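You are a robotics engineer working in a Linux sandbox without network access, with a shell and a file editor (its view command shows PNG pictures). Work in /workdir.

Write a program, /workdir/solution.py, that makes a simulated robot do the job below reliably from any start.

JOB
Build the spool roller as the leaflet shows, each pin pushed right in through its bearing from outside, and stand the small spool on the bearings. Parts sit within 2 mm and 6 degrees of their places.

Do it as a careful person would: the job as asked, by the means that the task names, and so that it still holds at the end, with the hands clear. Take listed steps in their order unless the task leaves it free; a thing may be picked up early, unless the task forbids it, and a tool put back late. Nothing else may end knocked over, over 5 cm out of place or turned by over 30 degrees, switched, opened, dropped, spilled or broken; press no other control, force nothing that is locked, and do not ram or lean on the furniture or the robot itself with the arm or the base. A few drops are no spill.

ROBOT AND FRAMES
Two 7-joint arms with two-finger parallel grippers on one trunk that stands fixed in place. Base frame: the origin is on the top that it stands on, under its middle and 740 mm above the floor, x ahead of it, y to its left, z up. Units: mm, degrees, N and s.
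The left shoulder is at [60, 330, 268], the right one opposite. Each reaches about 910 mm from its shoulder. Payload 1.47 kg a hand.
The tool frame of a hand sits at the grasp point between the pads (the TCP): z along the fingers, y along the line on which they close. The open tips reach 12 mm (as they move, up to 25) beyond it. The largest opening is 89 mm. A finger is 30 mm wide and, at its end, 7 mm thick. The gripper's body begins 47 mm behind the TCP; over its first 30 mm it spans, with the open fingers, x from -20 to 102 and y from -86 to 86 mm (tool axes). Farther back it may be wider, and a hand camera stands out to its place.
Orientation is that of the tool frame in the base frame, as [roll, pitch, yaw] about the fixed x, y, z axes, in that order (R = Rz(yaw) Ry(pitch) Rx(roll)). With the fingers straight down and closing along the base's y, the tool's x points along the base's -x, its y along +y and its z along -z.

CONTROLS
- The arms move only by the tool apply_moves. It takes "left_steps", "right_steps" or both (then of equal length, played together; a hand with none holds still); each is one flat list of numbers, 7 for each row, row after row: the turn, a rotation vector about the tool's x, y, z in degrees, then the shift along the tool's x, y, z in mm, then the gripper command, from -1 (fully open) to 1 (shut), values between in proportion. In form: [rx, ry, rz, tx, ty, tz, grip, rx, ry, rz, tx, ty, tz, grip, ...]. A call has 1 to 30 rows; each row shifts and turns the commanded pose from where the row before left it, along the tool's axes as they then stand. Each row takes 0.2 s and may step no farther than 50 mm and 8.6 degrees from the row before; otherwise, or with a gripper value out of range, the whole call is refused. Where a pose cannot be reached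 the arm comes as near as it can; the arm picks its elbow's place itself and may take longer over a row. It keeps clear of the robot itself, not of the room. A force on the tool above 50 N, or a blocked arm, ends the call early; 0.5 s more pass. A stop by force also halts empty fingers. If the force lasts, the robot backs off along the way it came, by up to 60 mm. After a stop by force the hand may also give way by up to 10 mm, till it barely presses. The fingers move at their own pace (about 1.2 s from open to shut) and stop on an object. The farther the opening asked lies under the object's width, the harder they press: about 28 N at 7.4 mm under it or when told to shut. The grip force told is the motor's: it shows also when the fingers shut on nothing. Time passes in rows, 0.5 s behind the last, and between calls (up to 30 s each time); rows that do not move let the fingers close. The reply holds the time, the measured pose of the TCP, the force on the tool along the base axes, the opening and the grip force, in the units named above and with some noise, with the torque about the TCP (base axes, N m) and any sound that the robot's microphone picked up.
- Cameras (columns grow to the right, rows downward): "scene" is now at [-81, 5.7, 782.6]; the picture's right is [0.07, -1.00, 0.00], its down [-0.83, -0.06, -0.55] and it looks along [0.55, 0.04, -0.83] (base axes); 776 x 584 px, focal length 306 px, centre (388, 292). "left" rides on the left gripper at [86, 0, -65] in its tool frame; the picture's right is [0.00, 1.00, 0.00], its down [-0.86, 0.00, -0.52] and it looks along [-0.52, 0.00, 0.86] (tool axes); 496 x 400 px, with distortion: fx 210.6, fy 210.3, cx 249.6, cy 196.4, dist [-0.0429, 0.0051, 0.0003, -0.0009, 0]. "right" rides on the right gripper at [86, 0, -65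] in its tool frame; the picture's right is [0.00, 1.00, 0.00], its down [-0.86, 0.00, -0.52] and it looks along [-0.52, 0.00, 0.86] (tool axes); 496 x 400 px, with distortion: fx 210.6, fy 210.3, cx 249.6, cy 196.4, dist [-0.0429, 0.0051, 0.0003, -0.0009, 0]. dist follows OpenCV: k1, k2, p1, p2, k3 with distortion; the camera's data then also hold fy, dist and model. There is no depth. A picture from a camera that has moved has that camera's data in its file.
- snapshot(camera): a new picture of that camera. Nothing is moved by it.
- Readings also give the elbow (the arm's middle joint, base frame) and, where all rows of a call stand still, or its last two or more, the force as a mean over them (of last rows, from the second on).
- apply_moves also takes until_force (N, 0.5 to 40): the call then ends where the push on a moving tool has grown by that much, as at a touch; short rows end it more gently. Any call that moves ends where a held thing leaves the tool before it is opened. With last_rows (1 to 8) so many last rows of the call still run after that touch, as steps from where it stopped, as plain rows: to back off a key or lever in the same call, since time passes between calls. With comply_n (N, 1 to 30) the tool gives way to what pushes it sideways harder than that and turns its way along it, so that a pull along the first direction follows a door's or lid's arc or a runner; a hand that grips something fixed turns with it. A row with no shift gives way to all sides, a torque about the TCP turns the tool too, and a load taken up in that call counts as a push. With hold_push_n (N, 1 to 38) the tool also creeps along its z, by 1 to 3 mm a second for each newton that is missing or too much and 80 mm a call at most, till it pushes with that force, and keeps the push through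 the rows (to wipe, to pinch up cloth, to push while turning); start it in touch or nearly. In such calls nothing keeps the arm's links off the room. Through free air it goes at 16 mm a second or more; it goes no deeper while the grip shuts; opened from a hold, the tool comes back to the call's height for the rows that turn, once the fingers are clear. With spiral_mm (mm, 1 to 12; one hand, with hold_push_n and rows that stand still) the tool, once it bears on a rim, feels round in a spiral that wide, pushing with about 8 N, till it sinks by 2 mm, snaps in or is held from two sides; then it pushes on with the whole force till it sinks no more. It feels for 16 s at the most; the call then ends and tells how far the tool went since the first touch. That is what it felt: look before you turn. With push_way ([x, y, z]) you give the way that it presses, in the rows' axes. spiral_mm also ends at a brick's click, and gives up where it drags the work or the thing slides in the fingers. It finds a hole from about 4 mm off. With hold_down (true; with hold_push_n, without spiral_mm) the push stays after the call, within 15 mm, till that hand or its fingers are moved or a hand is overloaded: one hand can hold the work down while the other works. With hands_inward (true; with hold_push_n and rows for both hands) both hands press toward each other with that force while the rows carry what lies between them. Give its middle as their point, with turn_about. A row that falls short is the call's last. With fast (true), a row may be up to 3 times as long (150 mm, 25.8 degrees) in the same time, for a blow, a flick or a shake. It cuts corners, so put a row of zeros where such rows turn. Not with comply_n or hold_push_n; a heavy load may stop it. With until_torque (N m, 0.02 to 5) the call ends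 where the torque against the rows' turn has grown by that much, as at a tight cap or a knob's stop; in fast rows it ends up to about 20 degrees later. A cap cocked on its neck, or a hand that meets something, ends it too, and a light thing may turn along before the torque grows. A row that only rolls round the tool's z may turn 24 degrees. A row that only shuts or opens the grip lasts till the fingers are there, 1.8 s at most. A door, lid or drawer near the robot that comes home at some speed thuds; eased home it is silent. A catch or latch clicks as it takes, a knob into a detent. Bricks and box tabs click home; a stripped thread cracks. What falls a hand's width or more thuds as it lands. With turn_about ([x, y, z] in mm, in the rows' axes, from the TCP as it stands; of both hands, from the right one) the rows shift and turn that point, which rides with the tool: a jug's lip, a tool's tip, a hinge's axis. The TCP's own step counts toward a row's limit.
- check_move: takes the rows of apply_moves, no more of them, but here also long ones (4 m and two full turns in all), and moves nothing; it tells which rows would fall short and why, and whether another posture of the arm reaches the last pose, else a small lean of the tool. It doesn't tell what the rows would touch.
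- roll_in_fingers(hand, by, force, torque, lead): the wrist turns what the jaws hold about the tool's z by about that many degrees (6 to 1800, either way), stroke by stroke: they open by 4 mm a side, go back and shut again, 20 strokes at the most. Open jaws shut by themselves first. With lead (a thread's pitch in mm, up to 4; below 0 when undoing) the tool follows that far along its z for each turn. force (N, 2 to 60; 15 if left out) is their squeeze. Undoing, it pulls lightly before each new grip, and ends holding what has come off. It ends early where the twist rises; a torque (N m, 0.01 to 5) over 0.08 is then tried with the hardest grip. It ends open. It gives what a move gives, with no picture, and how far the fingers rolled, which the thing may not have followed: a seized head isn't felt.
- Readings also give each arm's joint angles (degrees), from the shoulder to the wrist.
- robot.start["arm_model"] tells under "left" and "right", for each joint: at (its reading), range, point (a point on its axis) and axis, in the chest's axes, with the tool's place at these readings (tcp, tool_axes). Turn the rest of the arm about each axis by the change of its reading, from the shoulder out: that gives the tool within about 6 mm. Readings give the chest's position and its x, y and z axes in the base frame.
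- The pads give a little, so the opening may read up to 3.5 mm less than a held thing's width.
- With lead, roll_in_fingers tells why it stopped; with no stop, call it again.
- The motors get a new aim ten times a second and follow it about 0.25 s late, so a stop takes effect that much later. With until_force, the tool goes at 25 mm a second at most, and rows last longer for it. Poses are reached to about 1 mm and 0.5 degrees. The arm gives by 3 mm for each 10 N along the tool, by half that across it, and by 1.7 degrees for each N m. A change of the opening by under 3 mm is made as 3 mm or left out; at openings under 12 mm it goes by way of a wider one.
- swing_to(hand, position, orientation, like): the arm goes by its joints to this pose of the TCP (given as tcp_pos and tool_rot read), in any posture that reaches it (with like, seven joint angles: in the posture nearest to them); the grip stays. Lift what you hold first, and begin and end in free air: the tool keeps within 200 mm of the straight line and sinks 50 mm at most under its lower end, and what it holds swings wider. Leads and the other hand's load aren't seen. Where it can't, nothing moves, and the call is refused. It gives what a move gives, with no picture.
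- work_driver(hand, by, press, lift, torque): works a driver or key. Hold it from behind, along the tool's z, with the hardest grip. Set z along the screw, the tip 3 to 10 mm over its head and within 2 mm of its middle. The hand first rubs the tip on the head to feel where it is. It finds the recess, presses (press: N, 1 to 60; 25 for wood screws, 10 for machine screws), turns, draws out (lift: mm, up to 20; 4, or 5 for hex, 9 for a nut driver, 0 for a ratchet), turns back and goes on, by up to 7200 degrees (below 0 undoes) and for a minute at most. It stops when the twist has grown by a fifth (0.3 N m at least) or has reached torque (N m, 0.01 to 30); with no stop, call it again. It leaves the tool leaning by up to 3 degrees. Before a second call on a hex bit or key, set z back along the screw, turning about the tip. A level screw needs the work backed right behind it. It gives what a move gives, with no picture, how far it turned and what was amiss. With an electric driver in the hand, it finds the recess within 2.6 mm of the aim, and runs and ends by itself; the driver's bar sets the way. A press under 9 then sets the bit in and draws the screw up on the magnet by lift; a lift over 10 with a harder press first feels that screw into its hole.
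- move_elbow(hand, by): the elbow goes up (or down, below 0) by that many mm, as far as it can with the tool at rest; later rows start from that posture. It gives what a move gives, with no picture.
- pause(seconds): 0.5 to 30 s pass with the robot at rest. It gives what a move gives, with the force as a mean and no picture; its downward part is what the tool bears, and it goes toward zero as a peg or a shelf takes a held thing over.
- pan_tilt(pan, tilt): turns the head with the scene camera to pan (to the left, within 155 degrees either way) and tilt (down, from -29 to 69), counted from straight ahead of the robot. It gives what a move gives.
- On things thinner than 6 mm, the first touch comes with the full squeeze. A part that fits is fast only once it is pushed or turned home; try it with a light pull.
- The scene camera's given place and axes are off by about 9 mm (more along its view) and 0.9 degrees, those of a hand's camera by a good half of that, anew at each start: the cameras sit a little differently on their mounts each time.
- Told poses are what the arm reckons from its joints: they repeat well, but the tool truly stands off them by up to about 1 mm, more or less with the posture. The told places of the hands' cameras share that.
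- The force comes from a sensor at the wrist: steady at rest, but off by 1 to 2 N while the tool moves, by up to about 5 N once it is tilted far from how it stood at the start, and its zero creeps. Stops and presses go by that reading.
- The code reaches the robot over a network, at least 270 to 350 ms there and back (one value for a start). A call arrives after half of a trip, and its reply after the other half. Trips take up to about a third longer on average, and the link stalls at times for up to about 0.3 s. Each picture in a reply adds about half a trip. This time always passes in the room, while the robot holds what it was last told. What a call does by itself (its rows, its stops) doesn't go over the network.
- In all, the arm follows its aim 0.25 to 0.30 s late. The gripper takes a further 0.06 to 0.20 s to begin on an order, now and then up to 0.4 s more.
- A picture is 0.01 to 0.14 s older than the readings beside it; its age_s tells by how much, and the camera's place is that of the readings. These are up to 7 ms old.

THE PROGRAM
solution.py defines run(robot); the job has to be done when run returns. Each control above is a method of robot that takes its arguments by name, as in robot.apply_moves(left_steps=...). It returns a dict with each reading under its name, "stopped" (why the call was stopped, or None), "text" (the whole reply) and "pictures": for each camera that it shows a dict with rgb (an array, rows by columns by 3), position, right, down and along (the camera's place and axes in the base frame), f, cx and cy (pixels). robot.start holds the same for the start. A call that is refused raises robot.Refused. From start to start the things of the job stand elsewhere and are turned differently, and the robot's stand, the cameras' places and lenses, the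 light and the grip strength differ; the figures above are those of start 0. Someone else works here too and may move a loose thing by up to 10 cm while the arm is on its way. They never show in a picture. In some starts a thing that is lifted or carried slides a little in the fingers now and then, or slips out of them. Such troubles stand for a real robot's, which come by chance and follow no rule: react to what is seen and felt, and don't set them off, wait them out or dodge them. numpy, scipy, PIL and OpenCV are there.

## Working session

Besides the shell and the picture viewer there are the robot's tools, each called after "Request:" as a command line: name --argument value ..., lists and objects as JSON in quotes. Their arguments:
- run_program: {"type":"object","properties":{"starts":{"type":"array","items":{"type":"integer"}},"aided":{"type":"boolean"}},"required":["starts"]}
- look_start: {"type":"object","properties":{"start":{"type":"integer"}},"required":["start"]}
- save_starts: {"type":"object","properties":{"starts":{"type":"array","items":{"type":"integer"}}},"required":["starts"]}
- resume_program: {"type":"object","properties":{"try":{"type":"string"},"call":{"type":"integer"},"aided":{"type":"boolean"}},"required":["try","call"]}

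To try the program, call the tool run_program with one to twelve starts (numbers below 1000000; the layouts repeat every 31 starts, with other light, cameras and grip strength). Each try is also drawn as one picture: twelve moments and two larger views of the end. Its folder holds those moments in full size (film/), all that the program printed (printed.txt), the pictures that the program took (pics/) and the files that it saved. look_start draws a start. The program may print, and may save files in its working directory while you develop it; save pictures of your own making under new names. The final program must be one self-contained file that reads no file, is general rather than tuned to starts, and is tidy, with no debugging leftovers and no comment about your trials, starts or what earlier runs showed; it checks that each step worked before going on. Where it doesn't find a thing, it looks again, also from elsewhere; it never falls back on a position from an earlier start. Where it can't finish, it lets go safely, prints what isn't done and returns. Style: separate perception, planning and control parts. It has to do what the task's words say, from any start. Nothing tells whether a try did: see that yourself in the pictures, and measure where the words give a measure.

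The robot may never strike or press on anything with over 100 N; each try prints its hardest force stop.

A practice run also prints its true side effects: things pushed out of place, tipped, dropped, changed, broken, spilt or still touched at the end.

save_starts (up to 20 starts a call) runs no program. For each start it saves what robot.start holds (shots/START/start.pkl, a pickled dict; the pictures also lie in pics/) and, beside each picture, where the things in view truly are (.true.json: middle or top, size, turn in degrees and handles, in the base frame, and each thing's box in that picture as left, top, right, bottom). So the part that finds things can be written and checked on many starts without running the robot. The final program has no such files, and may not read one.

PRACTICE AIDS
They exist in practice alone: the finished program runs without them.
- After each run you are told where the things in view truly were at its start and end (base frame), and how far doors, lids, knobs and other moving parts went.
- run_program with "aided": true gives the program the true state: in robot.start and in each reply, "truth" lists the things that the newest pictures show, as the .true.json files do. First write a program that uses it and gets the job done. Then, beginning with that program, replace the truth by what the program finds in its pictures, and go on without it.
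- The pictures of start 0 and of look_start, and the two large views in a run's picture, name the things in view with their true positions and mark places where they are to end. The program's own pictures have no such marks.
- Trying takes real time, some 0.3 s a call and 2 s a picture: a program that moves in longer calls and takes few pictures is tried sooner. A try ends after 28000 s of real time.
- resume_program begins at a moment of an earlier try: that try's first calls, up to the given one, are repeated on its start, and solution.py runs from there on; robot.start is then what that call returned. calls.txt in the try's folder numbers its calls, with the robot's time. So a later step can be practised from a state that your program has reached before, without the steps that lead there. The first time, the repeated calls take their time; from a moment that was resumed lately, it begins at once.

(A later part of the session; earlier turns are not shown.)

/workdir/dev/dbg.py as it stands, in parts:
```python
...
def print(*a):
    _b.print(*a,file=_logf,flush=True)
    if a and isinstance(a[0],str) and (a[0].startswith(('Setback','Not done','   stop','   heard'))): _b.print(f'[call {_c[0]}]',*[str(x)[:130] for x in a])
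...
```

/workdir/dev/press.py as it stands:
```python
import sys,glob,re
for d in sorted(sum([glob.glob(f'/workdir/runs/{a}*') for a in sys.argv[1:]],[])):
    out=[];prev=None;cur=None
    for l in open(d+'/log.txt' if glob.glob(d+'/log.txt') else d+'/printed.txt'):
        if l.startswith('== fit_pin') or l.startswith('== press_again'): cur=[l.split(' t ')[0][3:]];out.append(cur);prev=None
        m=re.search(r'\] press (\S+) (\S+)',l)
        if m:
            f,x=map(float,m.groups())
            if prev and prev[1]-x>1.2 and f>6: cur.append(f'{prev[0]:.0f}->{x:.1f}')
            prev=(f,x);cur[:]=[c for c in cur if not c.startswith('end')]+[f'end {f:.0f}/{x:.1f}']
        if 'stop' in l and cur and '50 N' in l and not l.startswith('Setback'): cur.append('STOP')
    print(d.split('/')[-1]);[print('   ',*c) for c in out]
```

Request:
run_program --starts '[1,2,4,5,6,7,8,9,10,12,13,14]'

```text
start 1: the program ran to its end; ended at 661 s after 360 calls; force stops 0; side effects: none; picture: runs/030_start1/film.png
truly, at the start (base frame, mm): roller base middle [468.0, 77.0, 22.0], turned 19.0 degrees; skate bearing middle [139.0, -165.0, 21.0], turned 45.0 degrees; axle pin middle [206.0, -233.0, 11.0], turned 45.0 degrees; skate bearing middle [178.0, -126.0, 21.0], turned 45.0 degrees; axle pin middle [245.0, -193.0, 11.0], turned 45.0 degrees; skate bearing middle [218.0, -86.0, 21.0], turned 45.0 degrees; axle pin middle [278.0, -146.0, 11.0], turned 45.0 degrees; skate bearing middle [257.0, -47.0, 21.0], turned 45.0 degrees; axle pin middle [317.0, -107.0, 11.0], turned 45.0 degrees; small spool middle [632.0, 303.0, 76.0], turned 53.0 degrees; leaflet middle [234.0, 261.0, 133.0], turned 43.0 degrees; roller parts tray middle [233.0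, -141.0, 9.0], turned 45.0 degrees
truly, at the end (base frame, mm): roller base middle [468.0, 70.0, 22.0], turned 20.0 degrees; skate bearing middle [513.0, 65.0, 26.0], turned -160.0 degrees; axle pin middle [440.0, 30.0, 26.0], turned 20.0 degrees; skate bearing middle [438.0, 37.0, 26.0], turned 20.0 degrees; axle pin middle [516.0, 57.0, 26.0], turned 20.0 degrees; small spool middle [469.0, 69.0, 96.0], turned 21.0 degrees; small spool tray middle [633.0, 303.0, 8.0], turned 53.0 degrees; leaflet middle [234.0, 261.0, 133.0], turned 43.0 degrees

start 2: the program ran to its end; ended at 738 s after 427 calls; force stops 0; side effects: none; picture: runs/030_start2/film.png
truly, at the start (base frame, mm): roller base middle [499.0, 46.0, 22.0], turned 98.0 degrees; skate bearing middle [424.0, -319.0, 21.0], turned 100.0 degrees; axle pin middle [517.0, -302.0, 11.0], turned 100.0 degrees; skate bearing middle [414.0, -264.0, 21.0], turned 100.0 degrees; axle pin middle [507.0, -247.0, 11.0], turned 100.0 degrees; skate bearing middle [404.0, -209.0, 21.0], turned 100.0 degrees; axle pin middle [487.0, -194.0, 11.0], turned 100.0 degrees; skate bearing middle [394.0, -154.0, 21.0], turned 100.0 degrees; axle pin middle [477.0, -138.0, 11.0], turned 100.0 degrees; small spool middle [452.0, 358.0, 76.0], turned 89.0 degrees; roller parts tray middle [458.0, -227.0, 9.0], turned 100.0 degrees; leaflet middle [203.0, 36.0, 133.0], turned 95.0 degrees; small spool tray middle [452.0, 358.0, 8.0], turned 89.0 degrees
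truly, at the end (base frame, mm): roller base middle [434.0, 21.0, 22.0], turned 177.0 degrees; axle pin middle [392.0, -5.0, 26.0], turned 177.0 degrees; skate bearing middle [473.0, -2.0, 26.0], turned 177.0 degrees; axle pin middle [472.0, -9.0, 26.0], turned 177.0 degrees; axle pin middle [396.0, 53.0, 26.0], turned 177.0 degrees; skate bearing middle [393.0, 3.0, 25.0], turned -3.0 degrees; axle pin middle [476.0, 47.0, 26.0], turned 177.0 degrees; small spool middle [434.0, 21.0, 96.0], turned -3.0 degrees; small spool tray middle [453.0, 358.0, 8.0], turned 89.0 degrees; roller parts tray middle [458.0, -227.0, 9.0], turned 100.0 degrees
[call 13] Setback: the base is not where it was.

start 4: the program ran to its end; ended at 245 s after 145 calls; force stops 0; side effects: none; picture: runs/030_start4/film.png
truly, at the start (base frame, mm): roller base middle [494.0, 28.0, 22.0], turned 119.0 degrees; skate bearing middle [401.0, -303.0, 21.0], turned 93.0 degrees; axle pin middle [496.0, -299.0, 11.0], turned 93.0 degrees; skate bearing middle [399.0, -248.0, 21.0], turned 93.0 degrees; axle pin middle [493.0, -243.0, 11.0], turned 93.0 degrees; skate bearing middle [396.0, -192.0, 21.0], turned 93.0 degrees; axle pin middle [481.0, -187.0, 11.0], turned 93.0 degrees; skate bearing middle [393.0, -136.0, 21.0], turned 93.0 degrees; axle pin middle [478.0, -131.0, 11.0], turned 93.0 degrees; small spool middle [500.0, 346.0, 76.0], turned 64.0 degrees; leaflet middle [189.0, 26.0, 133.0], turned 83.0 degrees; roller parts tray middle [447.0, -217.0, 9.0], turned 93.0 degrees
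truly, at the end (base frame, mm): roller base middle [494.0, 28.0, 22.0], turned 180.0 degrees; skate bearing middle [454.0, 49.0, 25.0], turned 0.0 degrees; axle pin middle [496.0, -299.0, 11.0], turned 93.0 degrees; skate bearing middle [466.0, -28.0, 4.0], turned 6.0 degrees; axle pin middle [493.0, -243.0, 11.0], turned 93.0 degrees; skate bearing middle [415.0, -152.0, 15.0], turned 78.0 degrees; axle pin middle [480.0, -187.0, 11.0], turned 93.0 degrees; skate bearing middle [454.0, 7.0, 25.0], turned 0.0 degrees; axle pin middle [477.0, -131.0, 11.0], turned 93.0 degrees; small spool middle [500.0, 346.0, 76.0], turned 64.0 degrees; roller parts tray middle [447.0, -217.0, 9.0], turned 93.0 degrees; small spool tray middle [500.0, 346.0, 8.0], turned 64.0 degrees; leaflet middle [189.0, 26.0, 133.0], turned 83.0 degrees
[call 70]    stop 70 stopped (right hand): the held thing left the tool; the commanded pose is now the measured one
[call 70]    heard 70 heard: thud
[call 70] Setback: the right arm did not swing through: stopped (right hand): the held thing left the tool; the commanded pose is now the me
[call 87]    stop 87 stopped (right hand): the held thing left the tool; the commanded pose is now the measured one
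[call 87]    heard 87 heard: thud
[call 87] Setback: the right arm did not swing through: stopped (right hand): the held thing left the tool; the commanded pose is now the me
[call 121] Setback: no bearing is found.
[call 127] Setback: no bearing is found.
[call 133] Setback: no bearing is found.
[call 139] Setback: no bearing is found.
[call 145] Setback: no bearing is found.
[call 145] Not done: too much went wrong.

start 5: the program ran to its end; ended at 7 s after 1 calls; force stops 0; side effects: none; picture: runs/030_start5/film.png
truly, at the start (base frame, mm): roller base middle [472.0, -70.0, 22.0], turned 87.0 degrees; skate bearing middle [400.0, -406.0, 21.0], turned 90.0 degrees; axle pin middle [495.0, -405.0, 11.0], turned 90.0 degrees; skate bearing middle [399.0, -350.0, 21.0], turned 90.0 degrees; axle pin middle [494.0, -349.0, 11.0], turned 90.0 degrees; skate bearing middle [399.0, -294.0, 21.0], turned 90.0 degrees; axle pin middle [484.0, -294.0, 11.0], turned 90.0 degrees; skate bearing middle [398.0, -238.0, 21.0], turned 90.0 degrees; axle pin middle [483.0, -238.0, 11.0], turned 90.0 degrees; small spool middle [474.0, 215.0, 76.0], turned 54.0 degrees; roller parts tray middle [449.0, -322.0, 9.0], turned 90.0 degrees; leaflet middle [181.0, -31.0, 133.0], turned 90.0 degrees; small spool tray middle [474.0, 215.0, 8.0], turned 54.0 degrees
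truly, at the end (base frame, mm): roller base middle [472.0, -70.0, 22.0], turned 87.0 degrees; skate bearing middle [400.0, -406.0, 21.0], turned 90.0 degrees; axle pin middle [495.0, -405.0, 11.0], turned 90.0 degrees; skate bearing middle [399.0, -350.0, 21.0], turned 90.0 degrees; axle pin middle [494.0, -349.0, 11.0], turned 90.0 degrees; skate bearing middle [399.0, -294.0, 21.0], turned 90.0 degrees; axle pin middle [484.0, -294.0, 11.0], turned 90.0 degrees; skate bearing middle [398.0, -238.0, 21.0], turned 90.0 degrees; axle pin middle [483.0, -238.0, 11.0], turned 90.0 degrees; small spool middle [474.0, 215.0, 76.0], turned 54.0 degrees; roller parts tray middle [449.0, -322.0, 9.0], turned 90.0 degrees; small spool tray middle [474.0, 215.0, 8.0], turned 54.0 degrees
[call 1] Setback: the right arm finds no way to where it is needed.
[call 1] Setback: the right arm finds no way to where it is needed.
[call 1] Setback: the right arm finds no way to where it is needed.
[call 1] Setback: the right arm finds no way to where it is needed.
[call 1] Setback: the right arm finds no way to where it is needed.
[call 1] Setback: the right arm finds no way to where it is needed.
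[call 1] Setback: the right arm finds no way to where it is needed.
[call 1] Not done: too much went wrong.

start 6: the program ran to its end; ended at 674 s after 405 calls; force stops 1, the hardest at 50 N; side effects: none; picture: runs/030_start6/film.png
truly, at the start (base frame, mm): roller base middle [443.0, 53.0, 22.0], turned 61.0 degrees; skate bearing middle [147.0, -137.0, 21.0], turned 46.0 degrees; axle pin middle [215.0, -203.0, 11.0], turned 46.0 degrees; skate bearing middle [186.0, -97.0, 21.0], turned 46.0 degrees; axle pin middle [254.0, -163.0, 11.0], turned 46.0 degrees; skate bearing middle [225.0, -57.0, 21.0], turned 46.0 degrees; axle pin middle [286.0, -116.0, 11.0], turned 46.0 degrees; skate bearing middle [264.0, -16.0, 21.0], turned 46.0 degrees; axle pin middle [325.0, -75.0, 11.0], turned 46.0 degrees; small spool middle [638.0, 256.0, 76.0], turned 59.0 degrees; small spool tray middle [638.0, 256.0, 8.0], turned 59.0 degrees; leaflet middle [233.0, 262.0, 133.0], turned 46.0 degrees; roller parts tray middle [242.0, -111.0, 9.0], turned 46.0 degrees
truly, at the end (base frame, mm): roller base middle [432.0, 93.0, 22.0], turned -15.0 degrees; skate bearing middle [465.0, 63.0, 26.0], turned 165.0 degrees; axle pin middle [386.0, 76.0, 26.0], turned -15.0 degrees; skate bearing middle [388.0, 84.0, 26.0], turned -15.0 degrees; axle pin middle [463.0, 55.0, 26.0], turned -15.0 degrees; small spool middle [432.0, 93.0, 96.0], turned -15.0 degrees; small spool tray middle [636.0, 256.0, 8.0], turned 59.0 degrees; leaflet middle [233.0, 262.0, 133.0], turned 46.0 degrees
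[call 17] Setback: the base is not where it was.
[call 373]    stop 373 stopped in row 3 (right hand): the force on the tool passed its limit at 50 N (the readings are from after the stop); the commande

start 7: the program ran to its end; ended at 697 s after 413 calls; force stops 1, the hardest at 50 N; side effects: none; picture: runs/030_start7/film.png
truly, at the start (base frame, mm): roller base middle [466.0, 51.0, 22.0], turned 88.0 degrees; skate bearing middle [396.0, -304.0, 21.0], turned 88.0 degrees; axle pin middle [491.0, -306.0, 11.0], turned 88.0 degrees; skate bearing middle [397.0, -248.0, 21.0], turned 88.0 degrees; axle pin middle [492.0, -250.0, 11.0], turned 88.0 degrees; skate bearing middle [399.0, -192.0, 21.0], turned 88.0 degrees; axle pin middle [484.0, -194.0, 11.0], turned 88.0 degrees; skate bearing middle [401.0, -136.0, 21.0], turned 88.0 degrees; axle pin middle [486.0, -138.0, 11.0], turned 88.0 degrees; small spool middle [491.0, 305.0, 76.0], turned 100.0 degrees; leaflet middle [209.0, 50.0, 133.0], turned 89.0 degrees; roller parts tray middle [448.0, -221.0, 9.0], turned 88.0 degrees; small spool tray middle [491.0, 305.0, 8.0], turned 100.0 degrees
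truly, at the end (base frame, mm): roller base middle [476.0, 34.0, 22.0], turned 32.0 degrees; skate bearing middle [499.0, 72.0, 26.0], turned 33.0 degrees; axle pin middle [458.0, -12.0, 26.0], turned -148.0 degrees; skate bearing middle [521.0, 38.0, 26.0], turned 32.0 degrees; axle pin middle [495.0, 79.0, 26.0], turned 33.0 degrees; axle pin middle [525.0, 31.0, 26.0], turned 32.0 degrees; skate bearing middle [454.0, -5.0, 25.0], turned 33.0 degrees; axle pin middle [427.0, 36.0, 26.0], turned -148.0 degrees; small spool middle [476.0, 34.0, 96.0], turned 32.0 degrees; small spool tray middle [489.0, 306.0, 8.0], turned 100.0 degrees; roller parts tray middle [448.0, -221.0, 9.0], turned 88.0 degrees; leaflet middle [209.0, 50.0, 133.0], turned 89.0 degrees
[call 296]    stop 296 stopped in row 1 (left hand): the force on the tool passed its limit at 50 N (the readings are from after the stop); the commanded
[call 355]    stop 355 stopped in row 3 (right hand): the arm was blocked; the commanded pose is now the measured one
[call 385]    stop 385 stopped in row 3 (right hand): the arm was blocked; the commanded pose is now the measured one

start 8: the program ran to its end; ended at 636 s after 375 calls; force stops 1, the hardest at 50 N; side effects: none; picture: runs/030_start8/film.png
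truly, at the start (base frame, mm): roller base middle [472.0, 69.0, 22.0], turned 111.0 degrees; skate bearing middle [391.0, -278.0, 21.0], turned 85.0 degrees; axle pin middle [486.0, -286.0, 11.0], turned 85.0 degrees; skate bearing middle [396.0, -222.0, 21.0], turned 85.0 degrees; axle pin middle [490.0, -230.0, 11.0], turned 85.0 degrees; skate bearing middle [400.0, -166.0, 21.0], turned 85.0 degrees; axle pin middle [485.0, -173.0, 11.0], turned 85.0 degrees; skate bearing middle [405.0, -110.0, 21.0], turned 85.0 degrees; axle pin middle [490.0, -117.0, 11.0], turned 85.0 degrees; small spool middle [503.0, 298.0, 76.0], turned 61.0 degrees; leaflet middle [196.0, 25.0, 133.0], turned 91.0 degrees; roller parts tray middle [448.0, -198.0, 9.0], turned 85.0 degrees; small spool tray middle [503.0, 298.0, 8.0], turned 61.0 degrees
truly, at the end (base frame, mm): roller base middle [444.0, 39.0, 22.0], turned 32.0 degrees; skate bearing middle [467.0, 78.0, 26.0], turned 32.0 degrees; axle pin middle [425.0, -6.0, 26.0], turned -148.0 degrees; skate bearing middle [488.0, 43.0, 26.0], turned 32.0 degrees; axle pin middle [463.0, 84.0, 26.0], turned 32.0 degrees; skate bearing middle [399.0, 37.0, 26.0], turned 32.0 degrees; axle pin middle [394.0, 43.0, 26.0], turned -148.0 degrees; skate bearing middle [421.0, 1.0, 26.0], turned 32.0 degrees; axle pin middle [493.0, 36.0, 26.0], turned 32.0 degrees; small spool middle [444.0, 39.0, 96.0], turned 32.0 degrees; small spool tray middle [501.0, 298.0, 8.0], turned 61.0 degrees; roller parts tray middle [448.0, -198.0, 9.0], turned 85.0 degrees
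[call 296]    stop 296 stopped in row 3 (left hand): the force on the tool passed its limit at 50 N (the readings are from after the stop); the commanded

start 9: the program ran to its end; ended at 966 s after 568 calls; force stops 0; side effects: sr pin0 is still touched; picture: runs/030_start9/film.png
truly, at the start (base frame, mm): roller base middle [411.0, 70.0, 22.0], turned 68.0 degrees; skate bearing middle [144.0, -151.0, 21.0], turned 38.0 degrees; axle pin middle [203.0, -226.0, 11.0], turned 38.0 degrees; skate bearing middle [188.0, -117.0, 21.0], turned 38.0 degrees; axle pin middle [247.0, -192.0, 11.0], turned 38.0 degrees; skate bearing middle [232.0, -82.0, 21.0], turned 38.0 degrees; axle pin middle [284.0, -149.0, 11.0], turned 38.0 degrees; skate bearing middle [276.0, -48.0, 21.0], turned 38.0 degrees; axle pin middle [329.0, -115.0, 11.0], turned 38.0 degrees; small spool middle [661.0, 231.0, 76.0], turned 35.0 degrees; leaflet middle [274.0, 238.0, 133.0], turned 78.0 degrees; roller parts tray middle [241.0, -139.0, 9.0], turned 38.0 degrees; small spool tray middle [661.0, 231.0, 8.0], turned 35.0 degrees
truly, at the end (base frame, mm): roller base middle [480.0, -11.0, 22.0], turned -2.0 degrees; skate bearing middle [521.0, 8.0, 25.0], turned 178.0 degrees; axle pin middle [518.0, 81.0, 73.0], turned -167.0 degrees; skate bearing middle [519.0, -33.0, 26.0], turned 178.0 degrees; axle pin middle [441.0, 19.0, 26.0], turned -2.0 degrees; skate bearing middle [441.0, 11.0, 26.0], turned 178.0 degrees; axle pin middle [439.0, -38.0, 26.0], turned -2.0 degrees; skate bearing middle [440.0, -31.0, 26.0], turned -1.0 degrees; axle pin middle [519.0, -41.0, 26.0], turned -2.0 degrees; small spool middle [661.0, 231.0, 76.0], turned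 35.0 degrees; small spool tray middle [661.0, 231.0, 8.0], turned 35.0 degrees; leaflet middle [274.0, 238.0, 133.0], turned 78.0 degrees; roller parts tray middle [241.0, -139.0, 9.0], turned 38.0 degrees
[call 268]    stop 268 stopped (left hand): the held thing left the tool; the commanded pose is now the measured one
[call 268]    heard 268 heard: thud
[call 268] Setback: the left arm did not swing through: stopped (left hand): the held thing left the tool; the commanded pose is now the meas
[call 375] Setback: the pin does not go into its hole.
[call 423] Setback: the pin does not go into its hole.
[call 471] Setback: the pin does not go into its hole.
[call 472] Setback: the right hand did not get there: out of reach.
[call 520] Setback: the pin does not go into its hole.
[call 568] Setback: the pin does not go into its hole.
[call 568] Not done: too much went wrong.

start 10: the program ran to its end; ended at 698 s after 392 calls; force stops 0; side effects: none; picture: runs/030_start10/film.png
truly, at the start (base frame, mm): roller base middle [454.0, 76.0, 22.0], turned 75.0 degrees; skate bearing middle [156.0, -134.0, 21.0], turned 50.0 degrees; axle pin middle [228.0, -196.0, 11.0], turned 50.0 degrees; skate bearing middle [192.0, -92.0, 21.0], turned 50.0 degrees; axle pin middle [265.0, -153.0, 11.0], turned 50.0 degrees; skate bearing middle [229.0, -49.0, 21.0], turned 50.0 degrees; axle pin middle [293.0, -104.0, 11.0], turned 50.0 degrees; skate bearing middle [265.0, -6.0, 21.0], turned 50.0 degrees; axle pin middle [330.0, -62.0, 11.0], turned 50.0 degrees; small spool middle [607.0, 245.0, 76.0], turned 31.0 degrees; leaflet middle [254.0, 271.0, 133.0], turned 48.0 degrees; roller parts tray middle [249.0, -103.0, 9.0], turned 50.0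 degrees; small spool tray middle [607.0, 245.0, 8.0], turned 31.0 degrees
truly, at the end (base frame, mm): roller base middle [423.0, 50.0, 22.0], turned 0.0 degrees; skate bearing middle [463.0, 70.0, 25.0], turned 180.0 degrees; axle pin middle [383.0, 79.0, 26.0], turned 0.0 degrees; skate bearing middle [462.0, 29.0, 26.0], turned 180.0 degrees; axle pin middle [463.0, 78.0, 26.0], turned 0.0 degrees; skate bearing middle [383.0, 72.0, 26.0], turned -1.0 degrees; axle pin middle [382.0, 21.0, 26.0], turned 0.0 degrees; skate bearing middle [383.0, 29.0, 26.0], turned 0.0 degrees; axle pin middle [463.0, 21.0, 26.0], turned 0.0 degrees; small spool middle [423.0, 49.0, 96.0], turned 0.0 degrees; small spool tray middle [606.0, 246.0, 8.0], turned 31.0 degrees; leaflet middle [254.0, 271.0, 133.0], turned 48.0 degrees
[call 198] Setback: the left hand did not get there: out of reach.
[call 200] Setback: the right hand did not get there: out of reach.
[call 212] Setback: the pin is not where it was.

start 12: the program ran to its end; ended at 687 s after 412 calls; force stops 2, the hardest at 51 N; side effects: none; picture: runs/030_start12/film.png
truly, at the start (base frame, mm): roller base middle [434.0, 93.0, 22.0], turned 81.0 degrees; skate bearing middle [143.0, -138.0, 21.0], turned 43.0 degrees; axle pin middle [208.0, -207.0, 11.0], turned 43.0 degrees; skate bearing middle [184.0, -100.0, 21.0], turned 43.0 degrees; axle pin middle [248.0, -169.0, 11.0], turned 43.0 degrees; skate bearing middle [225.0, -61.0, 21.0], turned 43.0 degrees; axle pin middle [283.0, -124.0, 11.0], turned 43.0 degrees; skate bearing middle [265.0, -23.0, 21.0], turned 43.0 degrees; axle pin middle [323.0, -85.0, 11.0], turned 43.0 degrees; small spool middle [640.0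, 264.0, 76.0], turned 28.0 degrees; leaflet middle [236.0, 255.0, 133.0], turned 51.0 degrees; small spool tray middle [640.0, 264.0, 8.0], turned 28.0 degrees; roller parts tray middle [238.0, -117.0, 9.0], turned 43.0 degrees
truly, at the end (base frame, mm): roller base middle [435.0, 66.0, 22.0], turned 0.0 degrees; skate bearing middle [475.0, 86.0, 26.0], turned 180.0 degrees; axle pin middle [395.0, 95.0, 26.0], turned 0.0 degrees; skate bearing middle [475.0, 45.0, 26.0], turned 180.0 degrees; axle pin middle [476.0, 94.0, 26.0], turned 0.0 degrees; skate bearing middle [396.0, 87.0, 26.0], turned 0.0 degrees; axle pin middle [475.0, 37.0, 26.0], turned 0.0 degrees; skate bearing middle [395.0, 46.0, 26.0], turned 0.0 degrees; axle pin middle [395.0, 38.0, 26.0], turned 0.0 degrees; small spool middle [435.0, 66.0, 96.0], turned 0.0 degrees; small spool tray middle [640.0, 265.0, 8.0], turned 28.0 degrees; leaflet middle [236.0, 255.0, 133.0], turned 51.0 degrees
[call 68]    stop 68 stopped in row 2 (right hand): the held thing left the tool; the commanded pose is now the measured one
[call 68] Setback: the right hand did not get there: stopped in row 2 (right hand): the held thing left the tool; the commanded pose is now 
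[call 214]    stop 214 stopped in row 3 (left hand): the force on the tool passed its limit at 51 N (the readings are from after the stop); the commanded
[call 272] Setback: the left hand did not get there: out of reach.
[call 274] Setback: the right hand did not get there: out of reach.
[call 326]    stop 326 stopped in row 2 (right hand): the force on the tool passed its limit at 50 N (the readings are from after the stop); the commande

start 13: the program ran to its end; ended at 724 s after 424 calls; force stops 0; side effects: none; picture: runs/030_start13/film.png
truly, at the start (base frame, mm): roller base middle [518.0, -43.0, 22.0], turned 69.0 degrees; skate bearing middle [404.0, -386.0, 21.0], turned 77.0 degrees; axle pin middle [496.0, -407.0, 11.0], turned 77.0 degrees; skate bearing middle [416.0, -331.0, 21.0], turned 77.0 degrees; axle pin middle [509.0, -352.0, 11.0], turned 77.0 degrees; skate bearing middle [428.0, -277.0, 21.0], turned 77.0 degrees; axle pin middle [511.0, -295.0, 11.0], turned 77.0 degrees; skate bearing middle [440.0, -222.0, 21.0], turned 77.0 degrees; axle pin middle [523.0, -241.0, 11.0], turned 77.0 degrees; small spool middle [451.0, 266.0, 76.0], turned 119.0 degrees; leaflet middle [202.0, -45.0, 133.0], turned 94.0 degrees; roller parts tray middle [471.0, -315.0, 9.0], turned 77.0 degrees; small spool tray middle [451.0, 266.0, 8.0], turned 119.0 degrees
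truly, at the end (base frame, mm): roller base middle [518.0, -58.0, 22.0], turned -179.0 degrees; skate bearing middle [478.0, -79.0, 26.0], turned 1.0 degrees; axle pin middle [478.0, -87.0, 26.0], turned -179.0 degrees; skate bearing middle [478.0, -38.0, 26.0], turned 1.0 degrees; axle pin middle [559.0, -86.0, 26.0], turned -179.0 degrees; skate bearing middle [558.0, -78.0, 25.0], turned -179.0 degrees; axle pin middle [558.0, -29.0, 26.0], turned -179.0 degrees; skate bearing middle [558.0, -37.0, 25.0], turned -179.0 degrees; axle pin middle [477.0, -31.0, 26.0], turned -179.0 degrees; small spool middle [518.0, -58.0, 96.0], turned 1.0 degrees; roller parts tray middle [470.0, -315.0, 9.0], turned 77.0 degrees; small spool tray middle [449.0, 267.0, 8.0], turned 119.0 degrees

start 14: the program ran to its end; ended at 692 s after 389 calls; force stops 0; side effects: none; picture: runs/030_start14/film.png
truly, at the start (base frame, mm): roller base middle [475.0, 36.0, 22.0], turned 49.0 degrees; skate bearing middle [142.0, -144.0, 21.0], turned 44.0 degrees; axle pin middle [207.0, -212.0, 11.0], turned 44.0 degrees; skate bearing middle [182.0, -105.0, 21.0], turned 44.0 degrees; axle pin middle [248.0, -174.0, 11.0], turned 44.0 degrees; skate bearing middle [222.0, -66.0, 21.0], turned 44.0 degrees; axle pin middle [281.0, -128.0, 11.0], turned 44.0 degrees; skate bearing middle [263.0, -28.0, 21.0], turned 44.0 degrees; axle pin middle [322.0, -89.0, 11.0], turned 44.0 degrees; small spool middle [631.0, 261.0, 76.0], turned 70.0 degrees; leaflet middle [219.0, 239.0, 133.0], turned 54.0 degrees; roller parts tray middle [237.0, -122.0, 9.0], turned 44.0 degrees; small spool tray middle [631.0, 261.0, 8.0], turned 70.0 degrees
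truly, at the end (base frame, mm): roller base middle [488.0, 19.0, 22.0], turned 47.0 degrees; skate bearing middle [501.0, 62.0, 26.0], turned -133.0 degrees; axle pin middle [440.0, 10.0, 26.0], turned 47.0 degrees; skate bearing middle [531.0, 34.0, 25.0], turned 47.0 degrees; axle pin middle [495.0, 67.0, 26.0], turned 47.0 degrees; skate bearing middle [445.0, 4.0, 26.0], turned 47.0 degrees; axle pin middle [481.0, -30.0, 26.0], turned 47.0 degrees; skate bearing middle [476.0, -24.0, 25.0], turned 47.0 degrees; axle pin middle [536.0, 29.0, 26.0], turned 47.0 degrees; small spool middle [489.0, 18.0, 96.0], turned 47.0 degrees; leaflet middle [219.0, 239.0, 133.0], turned 54.0 degrees; small spool tray middle [631.0, 261.0, 8.0], turned 70.0 degrees
[call 110]    stop 110 stopped in row 4 (left hand): the held thing left the tool; the commanded pose is now the measured one
[call 110] Setback: the left hand did not get there: stopped in row 4 (left hand): the held thing left the tool; the commanded pose is now th
[call 204] Setback: the left hand did not get there: out of reach.
[call 358]    stop 358 stopped in row 3 (right hand): the arm was blocked; the commanded pose is now the measured one
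```

```bash
cd /workdir; python dev/press.py 030
```

```text
030_start1
    fit_pin [(-1, -1)] 15->5.6 20->2.6 38->-2.5 end 40/-2.5
    fit_pin [(1, -1)] 15->3.0 23->-2.3 end 26/-2.4
    fit_pin [(-1, 1)] 10->7.1 16->4.3 19->2.4 30->-2.5 end 36/-2.5
    fit_pin [(1, 1)] 15->6.3 17->4.0 34->-1.3 end 39/-1.4
030_start10
    fit_pin [(-1, -1)] 17->2.6 33->-1.8 end 28/-3.0
    fit_pin [(1, -1)] 17->4.4 27->1.7 40->-3.5 end 42/-3.5
    fit_pin [(-1, 1)] 18->6.7 22->5.3 30->-2.5 end 38/-3.4
    fit_pin [(1, 1)] 13->5.0 18->2.0 31->-2.6 end 35/-2.7
030_start12
    fit_pin [(-1, -1)] 21->6.6 29->-0.4 end 49/-0.7
    fit_pin [(1, -1)] 23->5.8 24->2.9 end 28/-1.3
    fit_pin [(-1, 1)] 6->8.7 10->7.0 18->3.3 end 31/2.6 STOP
    fit_pin [(1, 1)] 11->9.3 21->6.9 25->4.9 28->-0.7 end 46/-1.3
030_start13
    fit_pin [(-1, -1)] 9->8.8 14->6.9 18->-0.1 end 26/-1.2
    fit_pin [(1, -1)] 21->4.1 39->-1.9 end 41/-1.8
    fit_pin [(-1, -1)] 17->8.7 30->2.0 31->-1.1 end 38/-1.2
    fit_pin [(1, -1)] 12->7.1 19->3.5 27->-1.9 end 39/-2.0
    press_again [(-1, -1)] end 45/-1.3
030_start14
    fit_pin [(-1, -1)] 23->6.1 31->2.4 end 25/-1.6
    fit_pin [(1, -1)] 10->7.9 14->6.7 16->3.4 28->-1.8 end 33/-2.0
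    fit_pin [(-1, 1)] 15->7.7 23->6.2 25->2.9 35->-2.2 end 41/-2.2
    fit_pin [(1, 1)] 16->5.0 28->-0.7 end 41/-0.9
030_start2
    fit_pin [(-1, -1)] 15->5.4 27->2.0 28->-2.2 end 32/-2.3
    press_again [(-1, -1)] end 46/-2.1
    fit_pin [(1, -1)] 18->6.4 31->2.0 37->-2.4 end 40/-2.5
    fit_pin [(-1, 1)] 23->7.0 42->2.9 48->-1.9 end 47/-2.0
    fit_pin [(1, 1)] 19->6.0 25->2.9 32->-1.4 end 38/-1.4
030_start4
030_start5
030_start6
    fit_pin [(-1, -1)] 17->6.0 22->2.7 44->-2.6 end 44/-2.6
    fit_pin [(1, -1)] 12->5.0 13->2.5 20->-2.2 end 27/-2.3
    fit_pin [(-1, 1)] 6->7.7 9->6.4 14->3.7 27->-2.1 end 30/-2.2
    fit_pin [(1, 1)] 14->8.0 33->3.1 end 45/2.3 STOP
030_start7
    fit_pin [(-1, -1)] 10->9.4 20->6.7 24->4.1 34->-1.7 end 34/-1.5
    fit_pin [(1, -1)] 19->5.7 23->3.6 36->-1.4 end 39/-1.3
    fit_pin [(-1, 1)] 16->7.3 33->3.5 end 43/2.7 STOP
    fit_pin [(1, 1)] 15->7.4 30->3.6 end 42/3.0
    press_again [(1, 1)] 28->-0.5 end 40/-0.7
030_start8
    fit_pin [(-1, -1)] 12->6.6 24->2.3 39->-2.7 end 39/-2.7
    fit_pin [(1, -1)] 20->4.3 29->1.9 38->-2.9 end 40/-2.8
    fit_pin [(-1, 1)] 7->8.0 14->6.0 21->2.4 end 26/2.0 STOP
    fit_pin [(1, 1)] 11->7.0 21->3.0 31->-1.7 end 34/-1.9
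030_start9
    fit_pin [(-1, -1)] 10->8.0 16->6.4 20->3.5 23->1.9 25->-2.0 end 34/-2.0
    fit_pin [(1, -1)] 16->5.3 20->3.7 27->-1.8 end 31/-2.0
    fit_pin [(-1, 1)]
    fit_pin [(-1, 1)] 10->8.0 22->0.1 22->-1.6 end 28/-1.7
    fit_pin [(1, 1)]
    fit_pin [(1, 1)]
    fit_pin [(1, 1)]
    fit_pin [(1, 1)]
    fit_pin [(1, 1)]
```

```bash
cd /workdir && f(){ grep -v "teal in slot\|pocket\|\] press " runs/$1/log.txt | cut -c1-170; }; f 030_start10 | grep -B7 -A6 "Setback" | head -50; echo ------; f 030_start12 | grep -B5 -A3 "out of reach"; echo -----; f 030_start14 | grep -B5 -A3 "out of reach"; echo ----; cat runs/030_start5/log.txt | head -12
```

```text
   [p29] BASE_KIND 0.87 0.91 [424.    50.99  -0.43  -0.07   0.16   0.17]
   [p29] route left [383.94 113.08  92.89 115.03 115.44 -22.61] [ 23.1   -5.32   5.06 150.95  42.08  30.45  82.39] [ 0 40]
   [p30] BASE_KIND 0.96 0.87 [424.22  51.29  -0.25   0.07  -0.09   0.09]
   [p30] held pin 0.91 [ 1.17 -0.5  -0.51  0.   -3.4   0.81]
   [p30] pin in 0 0 10.65 [10.35  0.5   0.15 -0.29 -0.13  0.15] [-0.  -0.3 -0.2]
== inspect [] t 340.9 call 197
   [p30] route left [540. 380. 340. 180.   0.   0.] [ 76.39  10.11 -88.92  97.5   10.19  82.42 -13.87] [40  0]
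Setback: the left hand did not get there: out of reach.
== recover [] t 342.6 call 198
== inspect [] t 342.6 call 198
   [p30] route left [540. 380. 340. 180.   0.   0.] [ 76.39  10.11 -88.92  97.5   10.19  82.42 -13.87] [0 0]
   [p30] route right [394.22  51.24 115.   180.     0.15   0.  ] [ 48.76  15.03  -0.01 117.7    0.01  47.27  48.67] [40  0]
Setback: the right hand did not get there: out of reach.
== recover [] t 347.5 call 200
== inspect [] t 347.5 call 200
   [p30] route right [394.22  51.24 115.   180.     0.15   0.  ] [ 48.76  15.03  -0.01 117.7    0.01  47.27  48.67] [0 0]
   [p31] BASE_KIND 0.85 0.94 [424.33  45.84   0.38  -0.    -0.1    0.54]
   [p31] standout (-1, -1) 0.50 0.87 [-0.03 -0.15 -0.14  7.28 -0.2  -0.37]
   [p31] route right [ 256.63 -110.03  200.    168.89  -62.25   -0.  ] [ 48.23 -33.82  -0.02 152.07  -0.    61.75  88.7 ] [0 0]
--
   [p32] pin 0.82 [ 262.12 -151.58   11.5     0.      0.    -40.75]
   [p32] pin 0.90 [ 224.58 -193.24   11.5     0.      0.    -40.36]
   [p32] pin 0.89 [333.76 -65.37  11.5    0.     0.   140.38]
== fetch_pin [] t 356.2 call 206
   [p32] route right [346.85 -76.21  95.9  169.35 -61.01  -0.  ] [ 41.56  -3.61  -0.05 145.36   0.    38.25  81.14] [ 0 40]
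   [p33] pin 0.91 [ 260.29 -150.4    11.5     0.      0.    -41.11]
   [p33] pin 0.94 [ 222.85 -193.33   11.5     0.      0.    -41.13]
Setback: the pin is not where it was.
== recover [] t 366.0 call 212
== inspect [] t 368.6 call 213
   [p33] route right [394.33  45.56 115.   180.     0.84   0.  ] [ 48.33  14.33  -0.01 118.69   0.01  46.98  47.79] [40  0]
   [p34] BASE_KIND 0.87 0.95 [424.37  46.03   0.43   0.07  -0.07   0.61]
   [p34] standout (-1, -1) 0.00 0.90 [-0.08 -0.15 -0.26  8.21  0.3  -0.27]
   [p34] route right [ 256.63 -109.99  200.    168.92  -62.18   -0.  ] [ 48.24 -33.82  -0.02 152.06  -0.    61.75  88.65] [0 0]
------
   [p38] BASE_KIND 0.82 0.81 [434.1   59.44  -0.35   0.12   0.14   1.1 ]
   [p38] held pin 0.86 [ 1.93 -0.06 -0.43  0.   -3.91  0.2 ]
   [p38] pin in 0 0 12.64 [11.8  -0.33 -0.23  0.14  0.22  0.19] [0.8  0.18 0.  ]
== inspect [] t 441.4 call 271
   [p38] route left [540. 380. 340. 180.   0.   0.] [ 76.18  10.12 -88.71  97.43  10.2   82.45 -13.85] [40  0]
Setback: the left hand did not get there: out of reach.
== recover [] t 442.7 call 272
== inspect [] t 442.7 call 272
   [p38] route left [540. 380. 340. 180.   0.   0.] [ 76.18  10.12 -88.71  97.43  10.2   82.45 -13.85] [0 0]
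   [p38] route right [404.11  58.87 115.   179.99   1.72   0.  ] [ 48.54  17.13  -0.05 114.72   0.02  48.15  47.38] [40  0]
Setback: the right hand did not get there: out of reach.
== recover [] t 447.3 call 274
== inspect [] t 447.3 call 274
   [p38] route right [404.11  58.87 115.   179.99   1.72   0.  ] [ 48.54  17.13  -0.05 114.72   0.02  48.15  47.38] [0 0]
-----
   [p31] BASE_KIND 0.91 0.85 [475.44  35.23   0.11   0.12  -0.09  48.76]
   [p31] held pin 0.89 [ 1.4  -0.31 -0.44 -0.   -3.36  0.15]
   [p31] pin in 0 0 11.89 [10.67  0.45  0.13 -0.03  0.07 -0.09] [-0.02 -0.28 -0.3 ]
== inspect [] t 344.9 call 203
   [p31] route left [540. 380. 340. 180.   0.   0.] [ 75.96  10.14 -88.51  97.4   10.22  82.46 -13.89] [40  0]
Setback: the left hand did not get there: out of reach.
== recover [] t 346.3 call 204
== inspect [] t 346.3 call 204
   [p31] route left [540. 380. 340. 180.   0.   0.] [ 75.96  10.14 -88.51  97.4   10.22  82.46 -13.89] [0 0]
----
   [p1] leaflet 0.87 [173.71 -17.08   0.     0.     0.    89.55]
== survey [['leaflet', 'base', 'spool', 'tray']] t 0.0 call 0
   [p1] route left [540. 380. 340. 180.   0.   0.] [ 76.05  10.13 -88.59  97.45  10.22  82.42 -13.88] [0 0]
   [p1] route right [ 540. -380.  340.  180.    0.    0.] [ 75.99  10.12 -88.51  97.43  10.2   82.42 -13.86] None
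   [p1] route right [ 540. -380.  340.  180.    0.    0.] [-87.83  10.12  88.46  97.42 -10.21  82.42   1.96] None
   [p1] route right [ 540. -460.  340.  180.    0.    0.] [ 51.41  11.07 -73.54  93.94  10.68  83.02 -23.16] None
   [p1] route right [ 540. -300.  340.  180.    0.    0.] [ 87.36  10.07 -90.32  97.81  10.15  82.37  -4.33] None
   [p1] route right [ 540. -380.  420.  180.    0.    0.] [ 58.63  11.88 -74.75  80.11  11.53  96.59 -14.46] None
Setback: the right arm finds no way to where it is needed.
== recover [] t 6.6 call 1
== survey [['leaflet', 'base', 'spool', 'tray']] t 6.6 call 1
   [p1] route right [ 540. -380.  340.  180.    0.    0.] [ 75.99  10.12 -88.51  97.43  10.2   82.42 -13.86] None
```

```bash
cd /workdir && grep -B6 "arm was blocked" runs/030_start7/log.txt runs/030_start14/log.txt -h | cut -c1-150; grep -v "teal in slot\|pocket\|\] press " runs/030_start9/log.txt | cut -c1-150 | grep -A42 "stop 268" | grep -v "route\|standout"
```

```text
   [p46] press 27.45 6.86 [40.3 54.3 25.1] [ 40.6 -47.1  26.3] [ 1. 27.  1.] [  1. -26.   2.]
   [p46] press 30.08 5.71 [40.4 52.6 25.1] [ 40.7 -47.7  26.3] [ 1. 30.  2.] [  1. -29.   2.]
   [p46] press 32.04 3.64 [39.7 51.  25.4] [ 40.7 -47.3  26.3] [-0. 32.  2.] [  2. -32.   1.]
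   [p46] press 37.29 3.54 [39.7 50.9 25.4] [ 40.7 -47.3  26.4] [-0. 37.  4.] [  2. -34.   1.]
   [p46] press 40.06 3.35 [39.8 50.6 25.4] [ 40.7 -47.4  26.4] [-2. 40.  4.] [  2. -37.   1.]
   [p46] press 42.12 3.04 [39.7 50.  25.4] [ 40.6 -47.6  26.3] [-0. 42.  3.] [  2. -40.   1.]
   stop 355 stopped in row 3 (right hand): the arm was blocked; the commanded pose is now the measured one
--
   [p48] press 25.19 3.89 [40.  49.6 24.7] [ 41.  -48.4  26.1] [-0. 25.  1.] [  0. -24.   1.]
   [p48] press 28.21 3.68 [40.2 48.7 24.7] [ 40.9 -49.   26.1] [-0. 28.  1.] [  2. -27.   0.]
   [p48] press 29.86 -0.45 [40.1 45.7 25.8] [ 40.8 -47.9  26.5] [-1. 27.  1.] [  2. -30.   0.]
   [p48] press 32.28 -0.48 [40.1 45.6 25.7] [ 40.7 -48.   26.6] [-1. 32.  2.] [  3. -32.   0.]
   [p48] press 36.81 -0.51 [40.  45.4 25.8] [ 40.7 -48.1  26.2] [-1. 37.  4.] [  1. -35.   1.]
   [p48] press 39.65 -0.71 [40.1 44.6 25.8] [ 40.3 -48.7  26. ] [-0. 40.  3.] [  2. -38.  -0.]
   stop 385 stopped in row 3 (right hand): the arm was blocked; the commanded pose is now the measured one
--
   [p46] press 27.58 3.57 [39.7 52.8 25.4] [ 39.7 -44.8  26.2] [-2. 27.  4.] [  0. -25.   0.]
   [p46] press 27.87 -0.74 [40.  50.1 26.2] [ 40.3 -43.2  27. ] [-1. 28.  4.] [  1. -26.  -0.]
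   [p46] press 34.79 -0.79 [40.  49.7 26.2] [ 40.1 -43.5  26.4] [-3. 34.  8.] [  2. -30.  -0.]
   [p46] press 38.38 -0.91 [40.5 48.7 26.1] [ 39.3 -44.4  26.5] [-3. 37.  8.] [  1. -33.  -0.]
   [p46] press 40.20 -0.99 [40.5 48.5 26.2] [ 39.3 -44.5  26.3] [-2. 39.  7.] [ -1. -35.   0.]
   [p46] press 40.71 -0.95 [40.5 48.4 26.1] [ 39.3 -44.6  26.4] [-2. 40.  7.] [ -1. -36.   1.]
   stop 358 stopped in row 3 (right hand): the arm was blocked; the commanded pose is now the measured one
   stop 268 stopped (left hand): the held thing left the tool; the commanded pose is now the measured one
   heard 268 heard: thud
Setback: the left arm did not swing through: stopped (left hand): the held thing left the tool; the commanded pose is now the measured one.
== recover [] t 464.7 call 268
== inspect [] t 464.7 call 268
   [p40] BASE_KIND 0.80 0.94 [469.87  15.76   0.08   0.06   0.21   1.13]
   [p41] TRAY_KIND 0.99 0.97 [ 240.03 -137.86    0.46    0.35    0.14   38.28]
   [p41] pin 0.82 [ 343.88 -114.06   11.5     0.      0.    -48.34]
   [p41] pin 0.80 [ 243.15 -186.6    11.5     0.      0.    -54.35]
== fetch_pin [] t 481.2 call 276
   [p42] pin 0.90 [ 244.59 -187.89   11.5     0.      0.    -52.82]
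   [p42] pin 0.83 [ 346.29 -115.82   11.5     0.      0.    -60.4 ]
   [p42] pin fit 0.94 [ 244.09 -187.83   11.5     0.      0.    -51.88]
== fit_pin [(-1, 1)] t 499.4 call 285
   [p43] BASE_KIND 0.90 0.91 [471.38  15.32   0.46   0.05  -0.01   0.98]
   [p44] BASE_KIND 0.92 0.86 [471.51  14.95   0.61   0.06  -0.15   1.05]
   [p44] held pin 0.84 [ 1.78 -0.01 -0.21 -0.   -3.58 -0.28]
   [p44] pin in 0 0 10.74 [10.33 -0.85  0.05  0.05  0.54 -0.07] [-0.11 -0.1  -1.5 ]
== inspect [] t 556.9 call 316
   [p45] BASE_KIND 0.84 0.94 [467.95  22.61   0.44   0.06   0.18   1.96]
   [p46] TRAY_KIND 0.99 0.98 [ 240.33 -137.8     0.31    0.26    0.04   38.2 ]
   [p46] pin 0.85 [ 344.14 -114.4    11.5     0.      0.    -50.58]
== fetch_pin [] t 572.4 call 324
   [p47] pin 0.82 [ 345.46 -114.97   11.5     0.      0.    -46.05]
   [p47] pin fit 0.69 [ 346.48 -116.32   11.5     0.      0.    -46.65]
== fit_pin [(1, 1)] t 589.9 call 333
```

```bash
cd /workdir && grep "\] press \|pin in" runs/030_start10/log.txt | head -16 | cut -c1-130;  grep "\] press \|pin in" runs/030_start14/log.txt | head -16 | cut -c1-130; grep "\[p38\] press" runs/030_start12/log.txt | cut -c1-130; sed -n 188,198p runs/030_start10/calls.txt
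cat > solution.py <<'EOF'
def run(robot):
    print([l for l in robot.start['text'].split('\n') if ':' not in l[:22] or 'hand' in l or 'force' in l or 'pos' in l or 'joint' in l])
EOF
```

```text
   [p30] pin in 0 0 10.65 [10.35  0.5   0.15 -0.29 -0.13  0.15] [-0.  -0.3 -0.2]
   [p30] press 1.17 17.16 [-39.6 -64.1  26. ] [-40.1  33.   26. ] [-0. -0. -0.] [ 1.  0. -1.]
   [p30] press 1.65 10.80 [-39.5 -60.9  25.5] [-39.8  29.9  26.1] [-0. -0. -0.] [ 0.  2. -0.]
   [p30] press 5.91 9.99 [-39.8 -60.5  25.1] [-39.8  29.5  26.1] [-0. -5.  1.] [0. 6. 0.]
   [p30] press 10.60 9.82 [-39.8 -60.5  24.8] [-40.   29.3  25.9] [-1. -8.  0.] [-1. 10.  2.]
   [p30] press 16.71 9.19 [-40.3 -60.2  24.9] [-40.   29.   25.8] [ -0. -13.   1.] [-1. 16.  4.]
   [p30] press 15.18 2.65 [-40.7 -56.8  25.2] [-39.9  25.9  25.6] [ -0. -13.   0.] [-0. 15.  2.]
   [p30] press 18.72 2.49 [-40.4 -56.6  24.9] [-40.   25.9  25.6] [ -1. -17.   1.] [-0. 19.  1.]
   [p30] press 24.36 2.06 [-40.1 -56.6  25. ] [-40.   25.4  25.5] [ -2. -23.   1.] [-1. 24.  2.]
   [p30] press 29.22 1.40 [-39.1 -56.5  25.3] [-39.4  24.9  25.7] [ -1. -26.  -0.] [-1. 29.  4.]
   [p30] press 32.80 1.23 [-39.  -56.4  25.3] [-39.4  24.8  25.7] [ -1. -32.   2.] [-0. 33.  2.]
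   [p30] press 8.07 -1.80 [-39.  -54.7  25.9] [-40.3  23.5  25.7] [-1. -8.  0.] [ 0.  7. -0.]
   [p30] press 11.66 -2.06 [-39.  -54.6  25.8] [-40.3  23.3  25.6] [  0. -12.   1.] [-0. 12.  1.]
   [p30] press 18.15 -2.36 [-39.  -54.6  25.8] [-40.2  23.   25.6] [ -0. -17.   3.] [-3. 18.  4.]
   [p30] press 23.14 -2.75 [-38.9 -54.5  25.7] [-40.   22.7  25.5] [  1. -22.   2.] [-3. 23.  3.]
   [p30] press 28.49 -2.95 [-38.9 -54.5  25.8] [-40.1  22.5  25.5] [  0. -27.   5.] [-3. 28.  3.]
   [p31] pin in 0 0 11.89 [10.67  0.45  0.13 -0.03  0.07 -0.09] [-0.02 -0.28 -0.3 ]
   [p31] press 0.77 17.87 [-39.6 -64.2  26.6] [-39.5  33.7  25.3] [ 0. -0. -0.] [-1.  0. -0.]
   [p31] press 1.94 12.71 [-40.1 -61.6  25.7] [-39.7  31.1  25.2] [ 0. -0. -0.] [-2.  1. -0.]
   [p31] press 4.62 11.25 [-39.9 -61.1  25.8] [-39.4  30.1  25.5] [ 1. -3. -1.] [-1.  4.  1.]
   [p31] press 10.30 10.52 [-40.5 -61.5  27. ] [-39.5  29.   25.2] [ 0. -7. -0.] [-2. 10.  3.]
   [p31] press 13.87 9.43 [-40.  -61.1  26.2] [-39.5  28.3  25.2] [ -0. -10.   0.] [-2. 13.  4.]
   [p31] press 16.85 8.61 [-40.2 -61.5  26.8] [-39.3  27.1  25.3] [ -0. -13.   0.] [-1. 17.  3.]
   [p31] press 22.06 8.25 [-40.1 -61.6  26.3] [-39.3  26.7  25.2] [ -0. -17.   0.] [-0. 22.  5.]
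   [p31] press 22.95 7.50 [-39.8 -62.1  27. ] [-39.1  25.4  24.9] [ -0. -21.   1.] [-0. 23.  1.]
   [p31] press 28.02 6.09 [-39.7 -62.   26.9] [-39.4  24.1  25. ] [  0. -24.   1.] [-1. 28.  4.]
   [p31] press 30.62 6.06 [-39.8 -62.6  26.9] [-39.3  23.5  25.1] [  1. -27.  -0.] [-1. 31.  2.]
   [p31] press 30.94 2.40 [-40.5 -61.   26.4] [-39.8  21.4  25. ] [  1. -29.   1.] [-0. 31.  1.]
   [p31] press 37.29 2.31 [-40.5 -61.4  26.3] [-39.7  20.9  25.1] [ -1. -33.   1.] [-1. 37.  4.]
   [p31] press 39.44 2.11 [-39.9 -62.   26.3] [-39.4  20.1  25. ] [ -0. -37.   0.] [-1. 39.  2.]
   [p31] press 38.50 2.11 [-40.  -62.2  26.3] [-39.5  19.9  25. ] [ -0. -38.   0.] [-0. 38.  1.]
   [p31] press 42.31 1.93 [-39.9 -62.   26.3] [-39.4  19.9  24.9] [  0. -41.  -2.] [-1. 42.  5.]
   [p38] press 0.67 17.59 [ 40.3 -64.3  25.5] [40.6 33.3 26. ] [ 0.  1. -0.] [ 0. -0. -1.]
   [p38] press 2.25 12.32 [ 40.7 -61.4  25.8] [41.3 31.  26.3] [0. 0. 0.] [ 1.  2. -0.]
   [p38] press 5.68 11.75 [ 40.  -61.3  25.8] [40.5 30.4 26.3] [ 0. -4.  0.] [2. 5. 0.]
   [p38] press 9.84 11.54 [ 40.7 -61.3  25.5] [40.6 30.2 26.2] [-0. -8.  1.] [ 1. 10.  2.]
   [p38] press 14.93 11.21 [ 41.2 -61.1  25. ] [40.7 30.1 26.3] [ -0. -11.   1.] [-1. 15.  3.]
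   [p38] press 17.62 10.98 [ 41.1 -61.2  25. ] [40.7 29.8 26.3] [  0. -15.  -0.] [ 1. 17.  3.]
   [p38] press 23.02 10.52 [ 41.3 -61.1  25. ] [40.9 29.4 26.2] [  1. -19.   0.] [-1. 23.  5.]
   [p38] press 24.42 5.84 [ 40.9 -58.4  25.6] [40.6 27.5 26.1] [  0. -21.   1.] [-0. 24.  3.]
   [p38] press 27.00 2.93 [ 40.5 -56.7  25.8] [40.8 26.2 26.1] [ -0. -22.   1.] [-0. 27.  4.]
   [p38] press 32.25 2.77 [ 40.5 -56.6  25.7] [40.8 26.1 26.2] [ -2. -27.   2.] [-3. 32.  6.]
   [p38] press 35.59 2.74 [ 40.4 -56.6  25.7] [40.8 26.1 26.2] [ -2. -31.   3.] [-1. 35.  4.]
   [p38] press 38.71 2.43 [ 40.1 -56.5  25.6] [40.8 26.  26.1] [ -2. -34.   2.] [-2. 38.  5.]
   [p38] press 4.85 -0.68 [ 40.6 -55.2  26. ] [40.6 24.1 26.2] [ 1. -4.  0.] [-1.  5. -1.]
   [p38] press 9.16 -0.88 [ 40.7 -55.1  25.8] [40.8 24.  26.3] [-0. -8.  2.] [-2.  9. -0.]
   [p38] press 13.96 -0.94 [ 40.7 -55.   25.8] [40.8 24.1 26.2] [ -2. -12.   2.] [-2. 14.  3.]
   [p38] press 18.90 -1.03 [ 40.8 -55.   25.8] [41.  24.  26.3] [ -2. -17.   4.] [-3. 18.  4.]
   [p38] press 23.30 -1.32 [ 41.1 -54.8  25.8] [41.  23.9 26.3] [ -2. -21.   4.] [-4. 23.  4.]
   [p38] press 28.20 -1.34 [ 41.3 -54.8  25.7] [41.1 23.9 26.2] [ -2. -26.   5.] [-4. 27.  5.]
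188 324.6 s apply_moves
189 326.1 s apply_moves
190 327.6 s apply_moves
191 329.7 s apply_moves
192 331.3 s apply_moves
193 332.9 s apply_moves
194 334.4 s apply_moves
195 335.9 s apply_moves
196 338.8 s apply_moves
197 340.9 s apply_moves
198 342.6 s apply_moves
```

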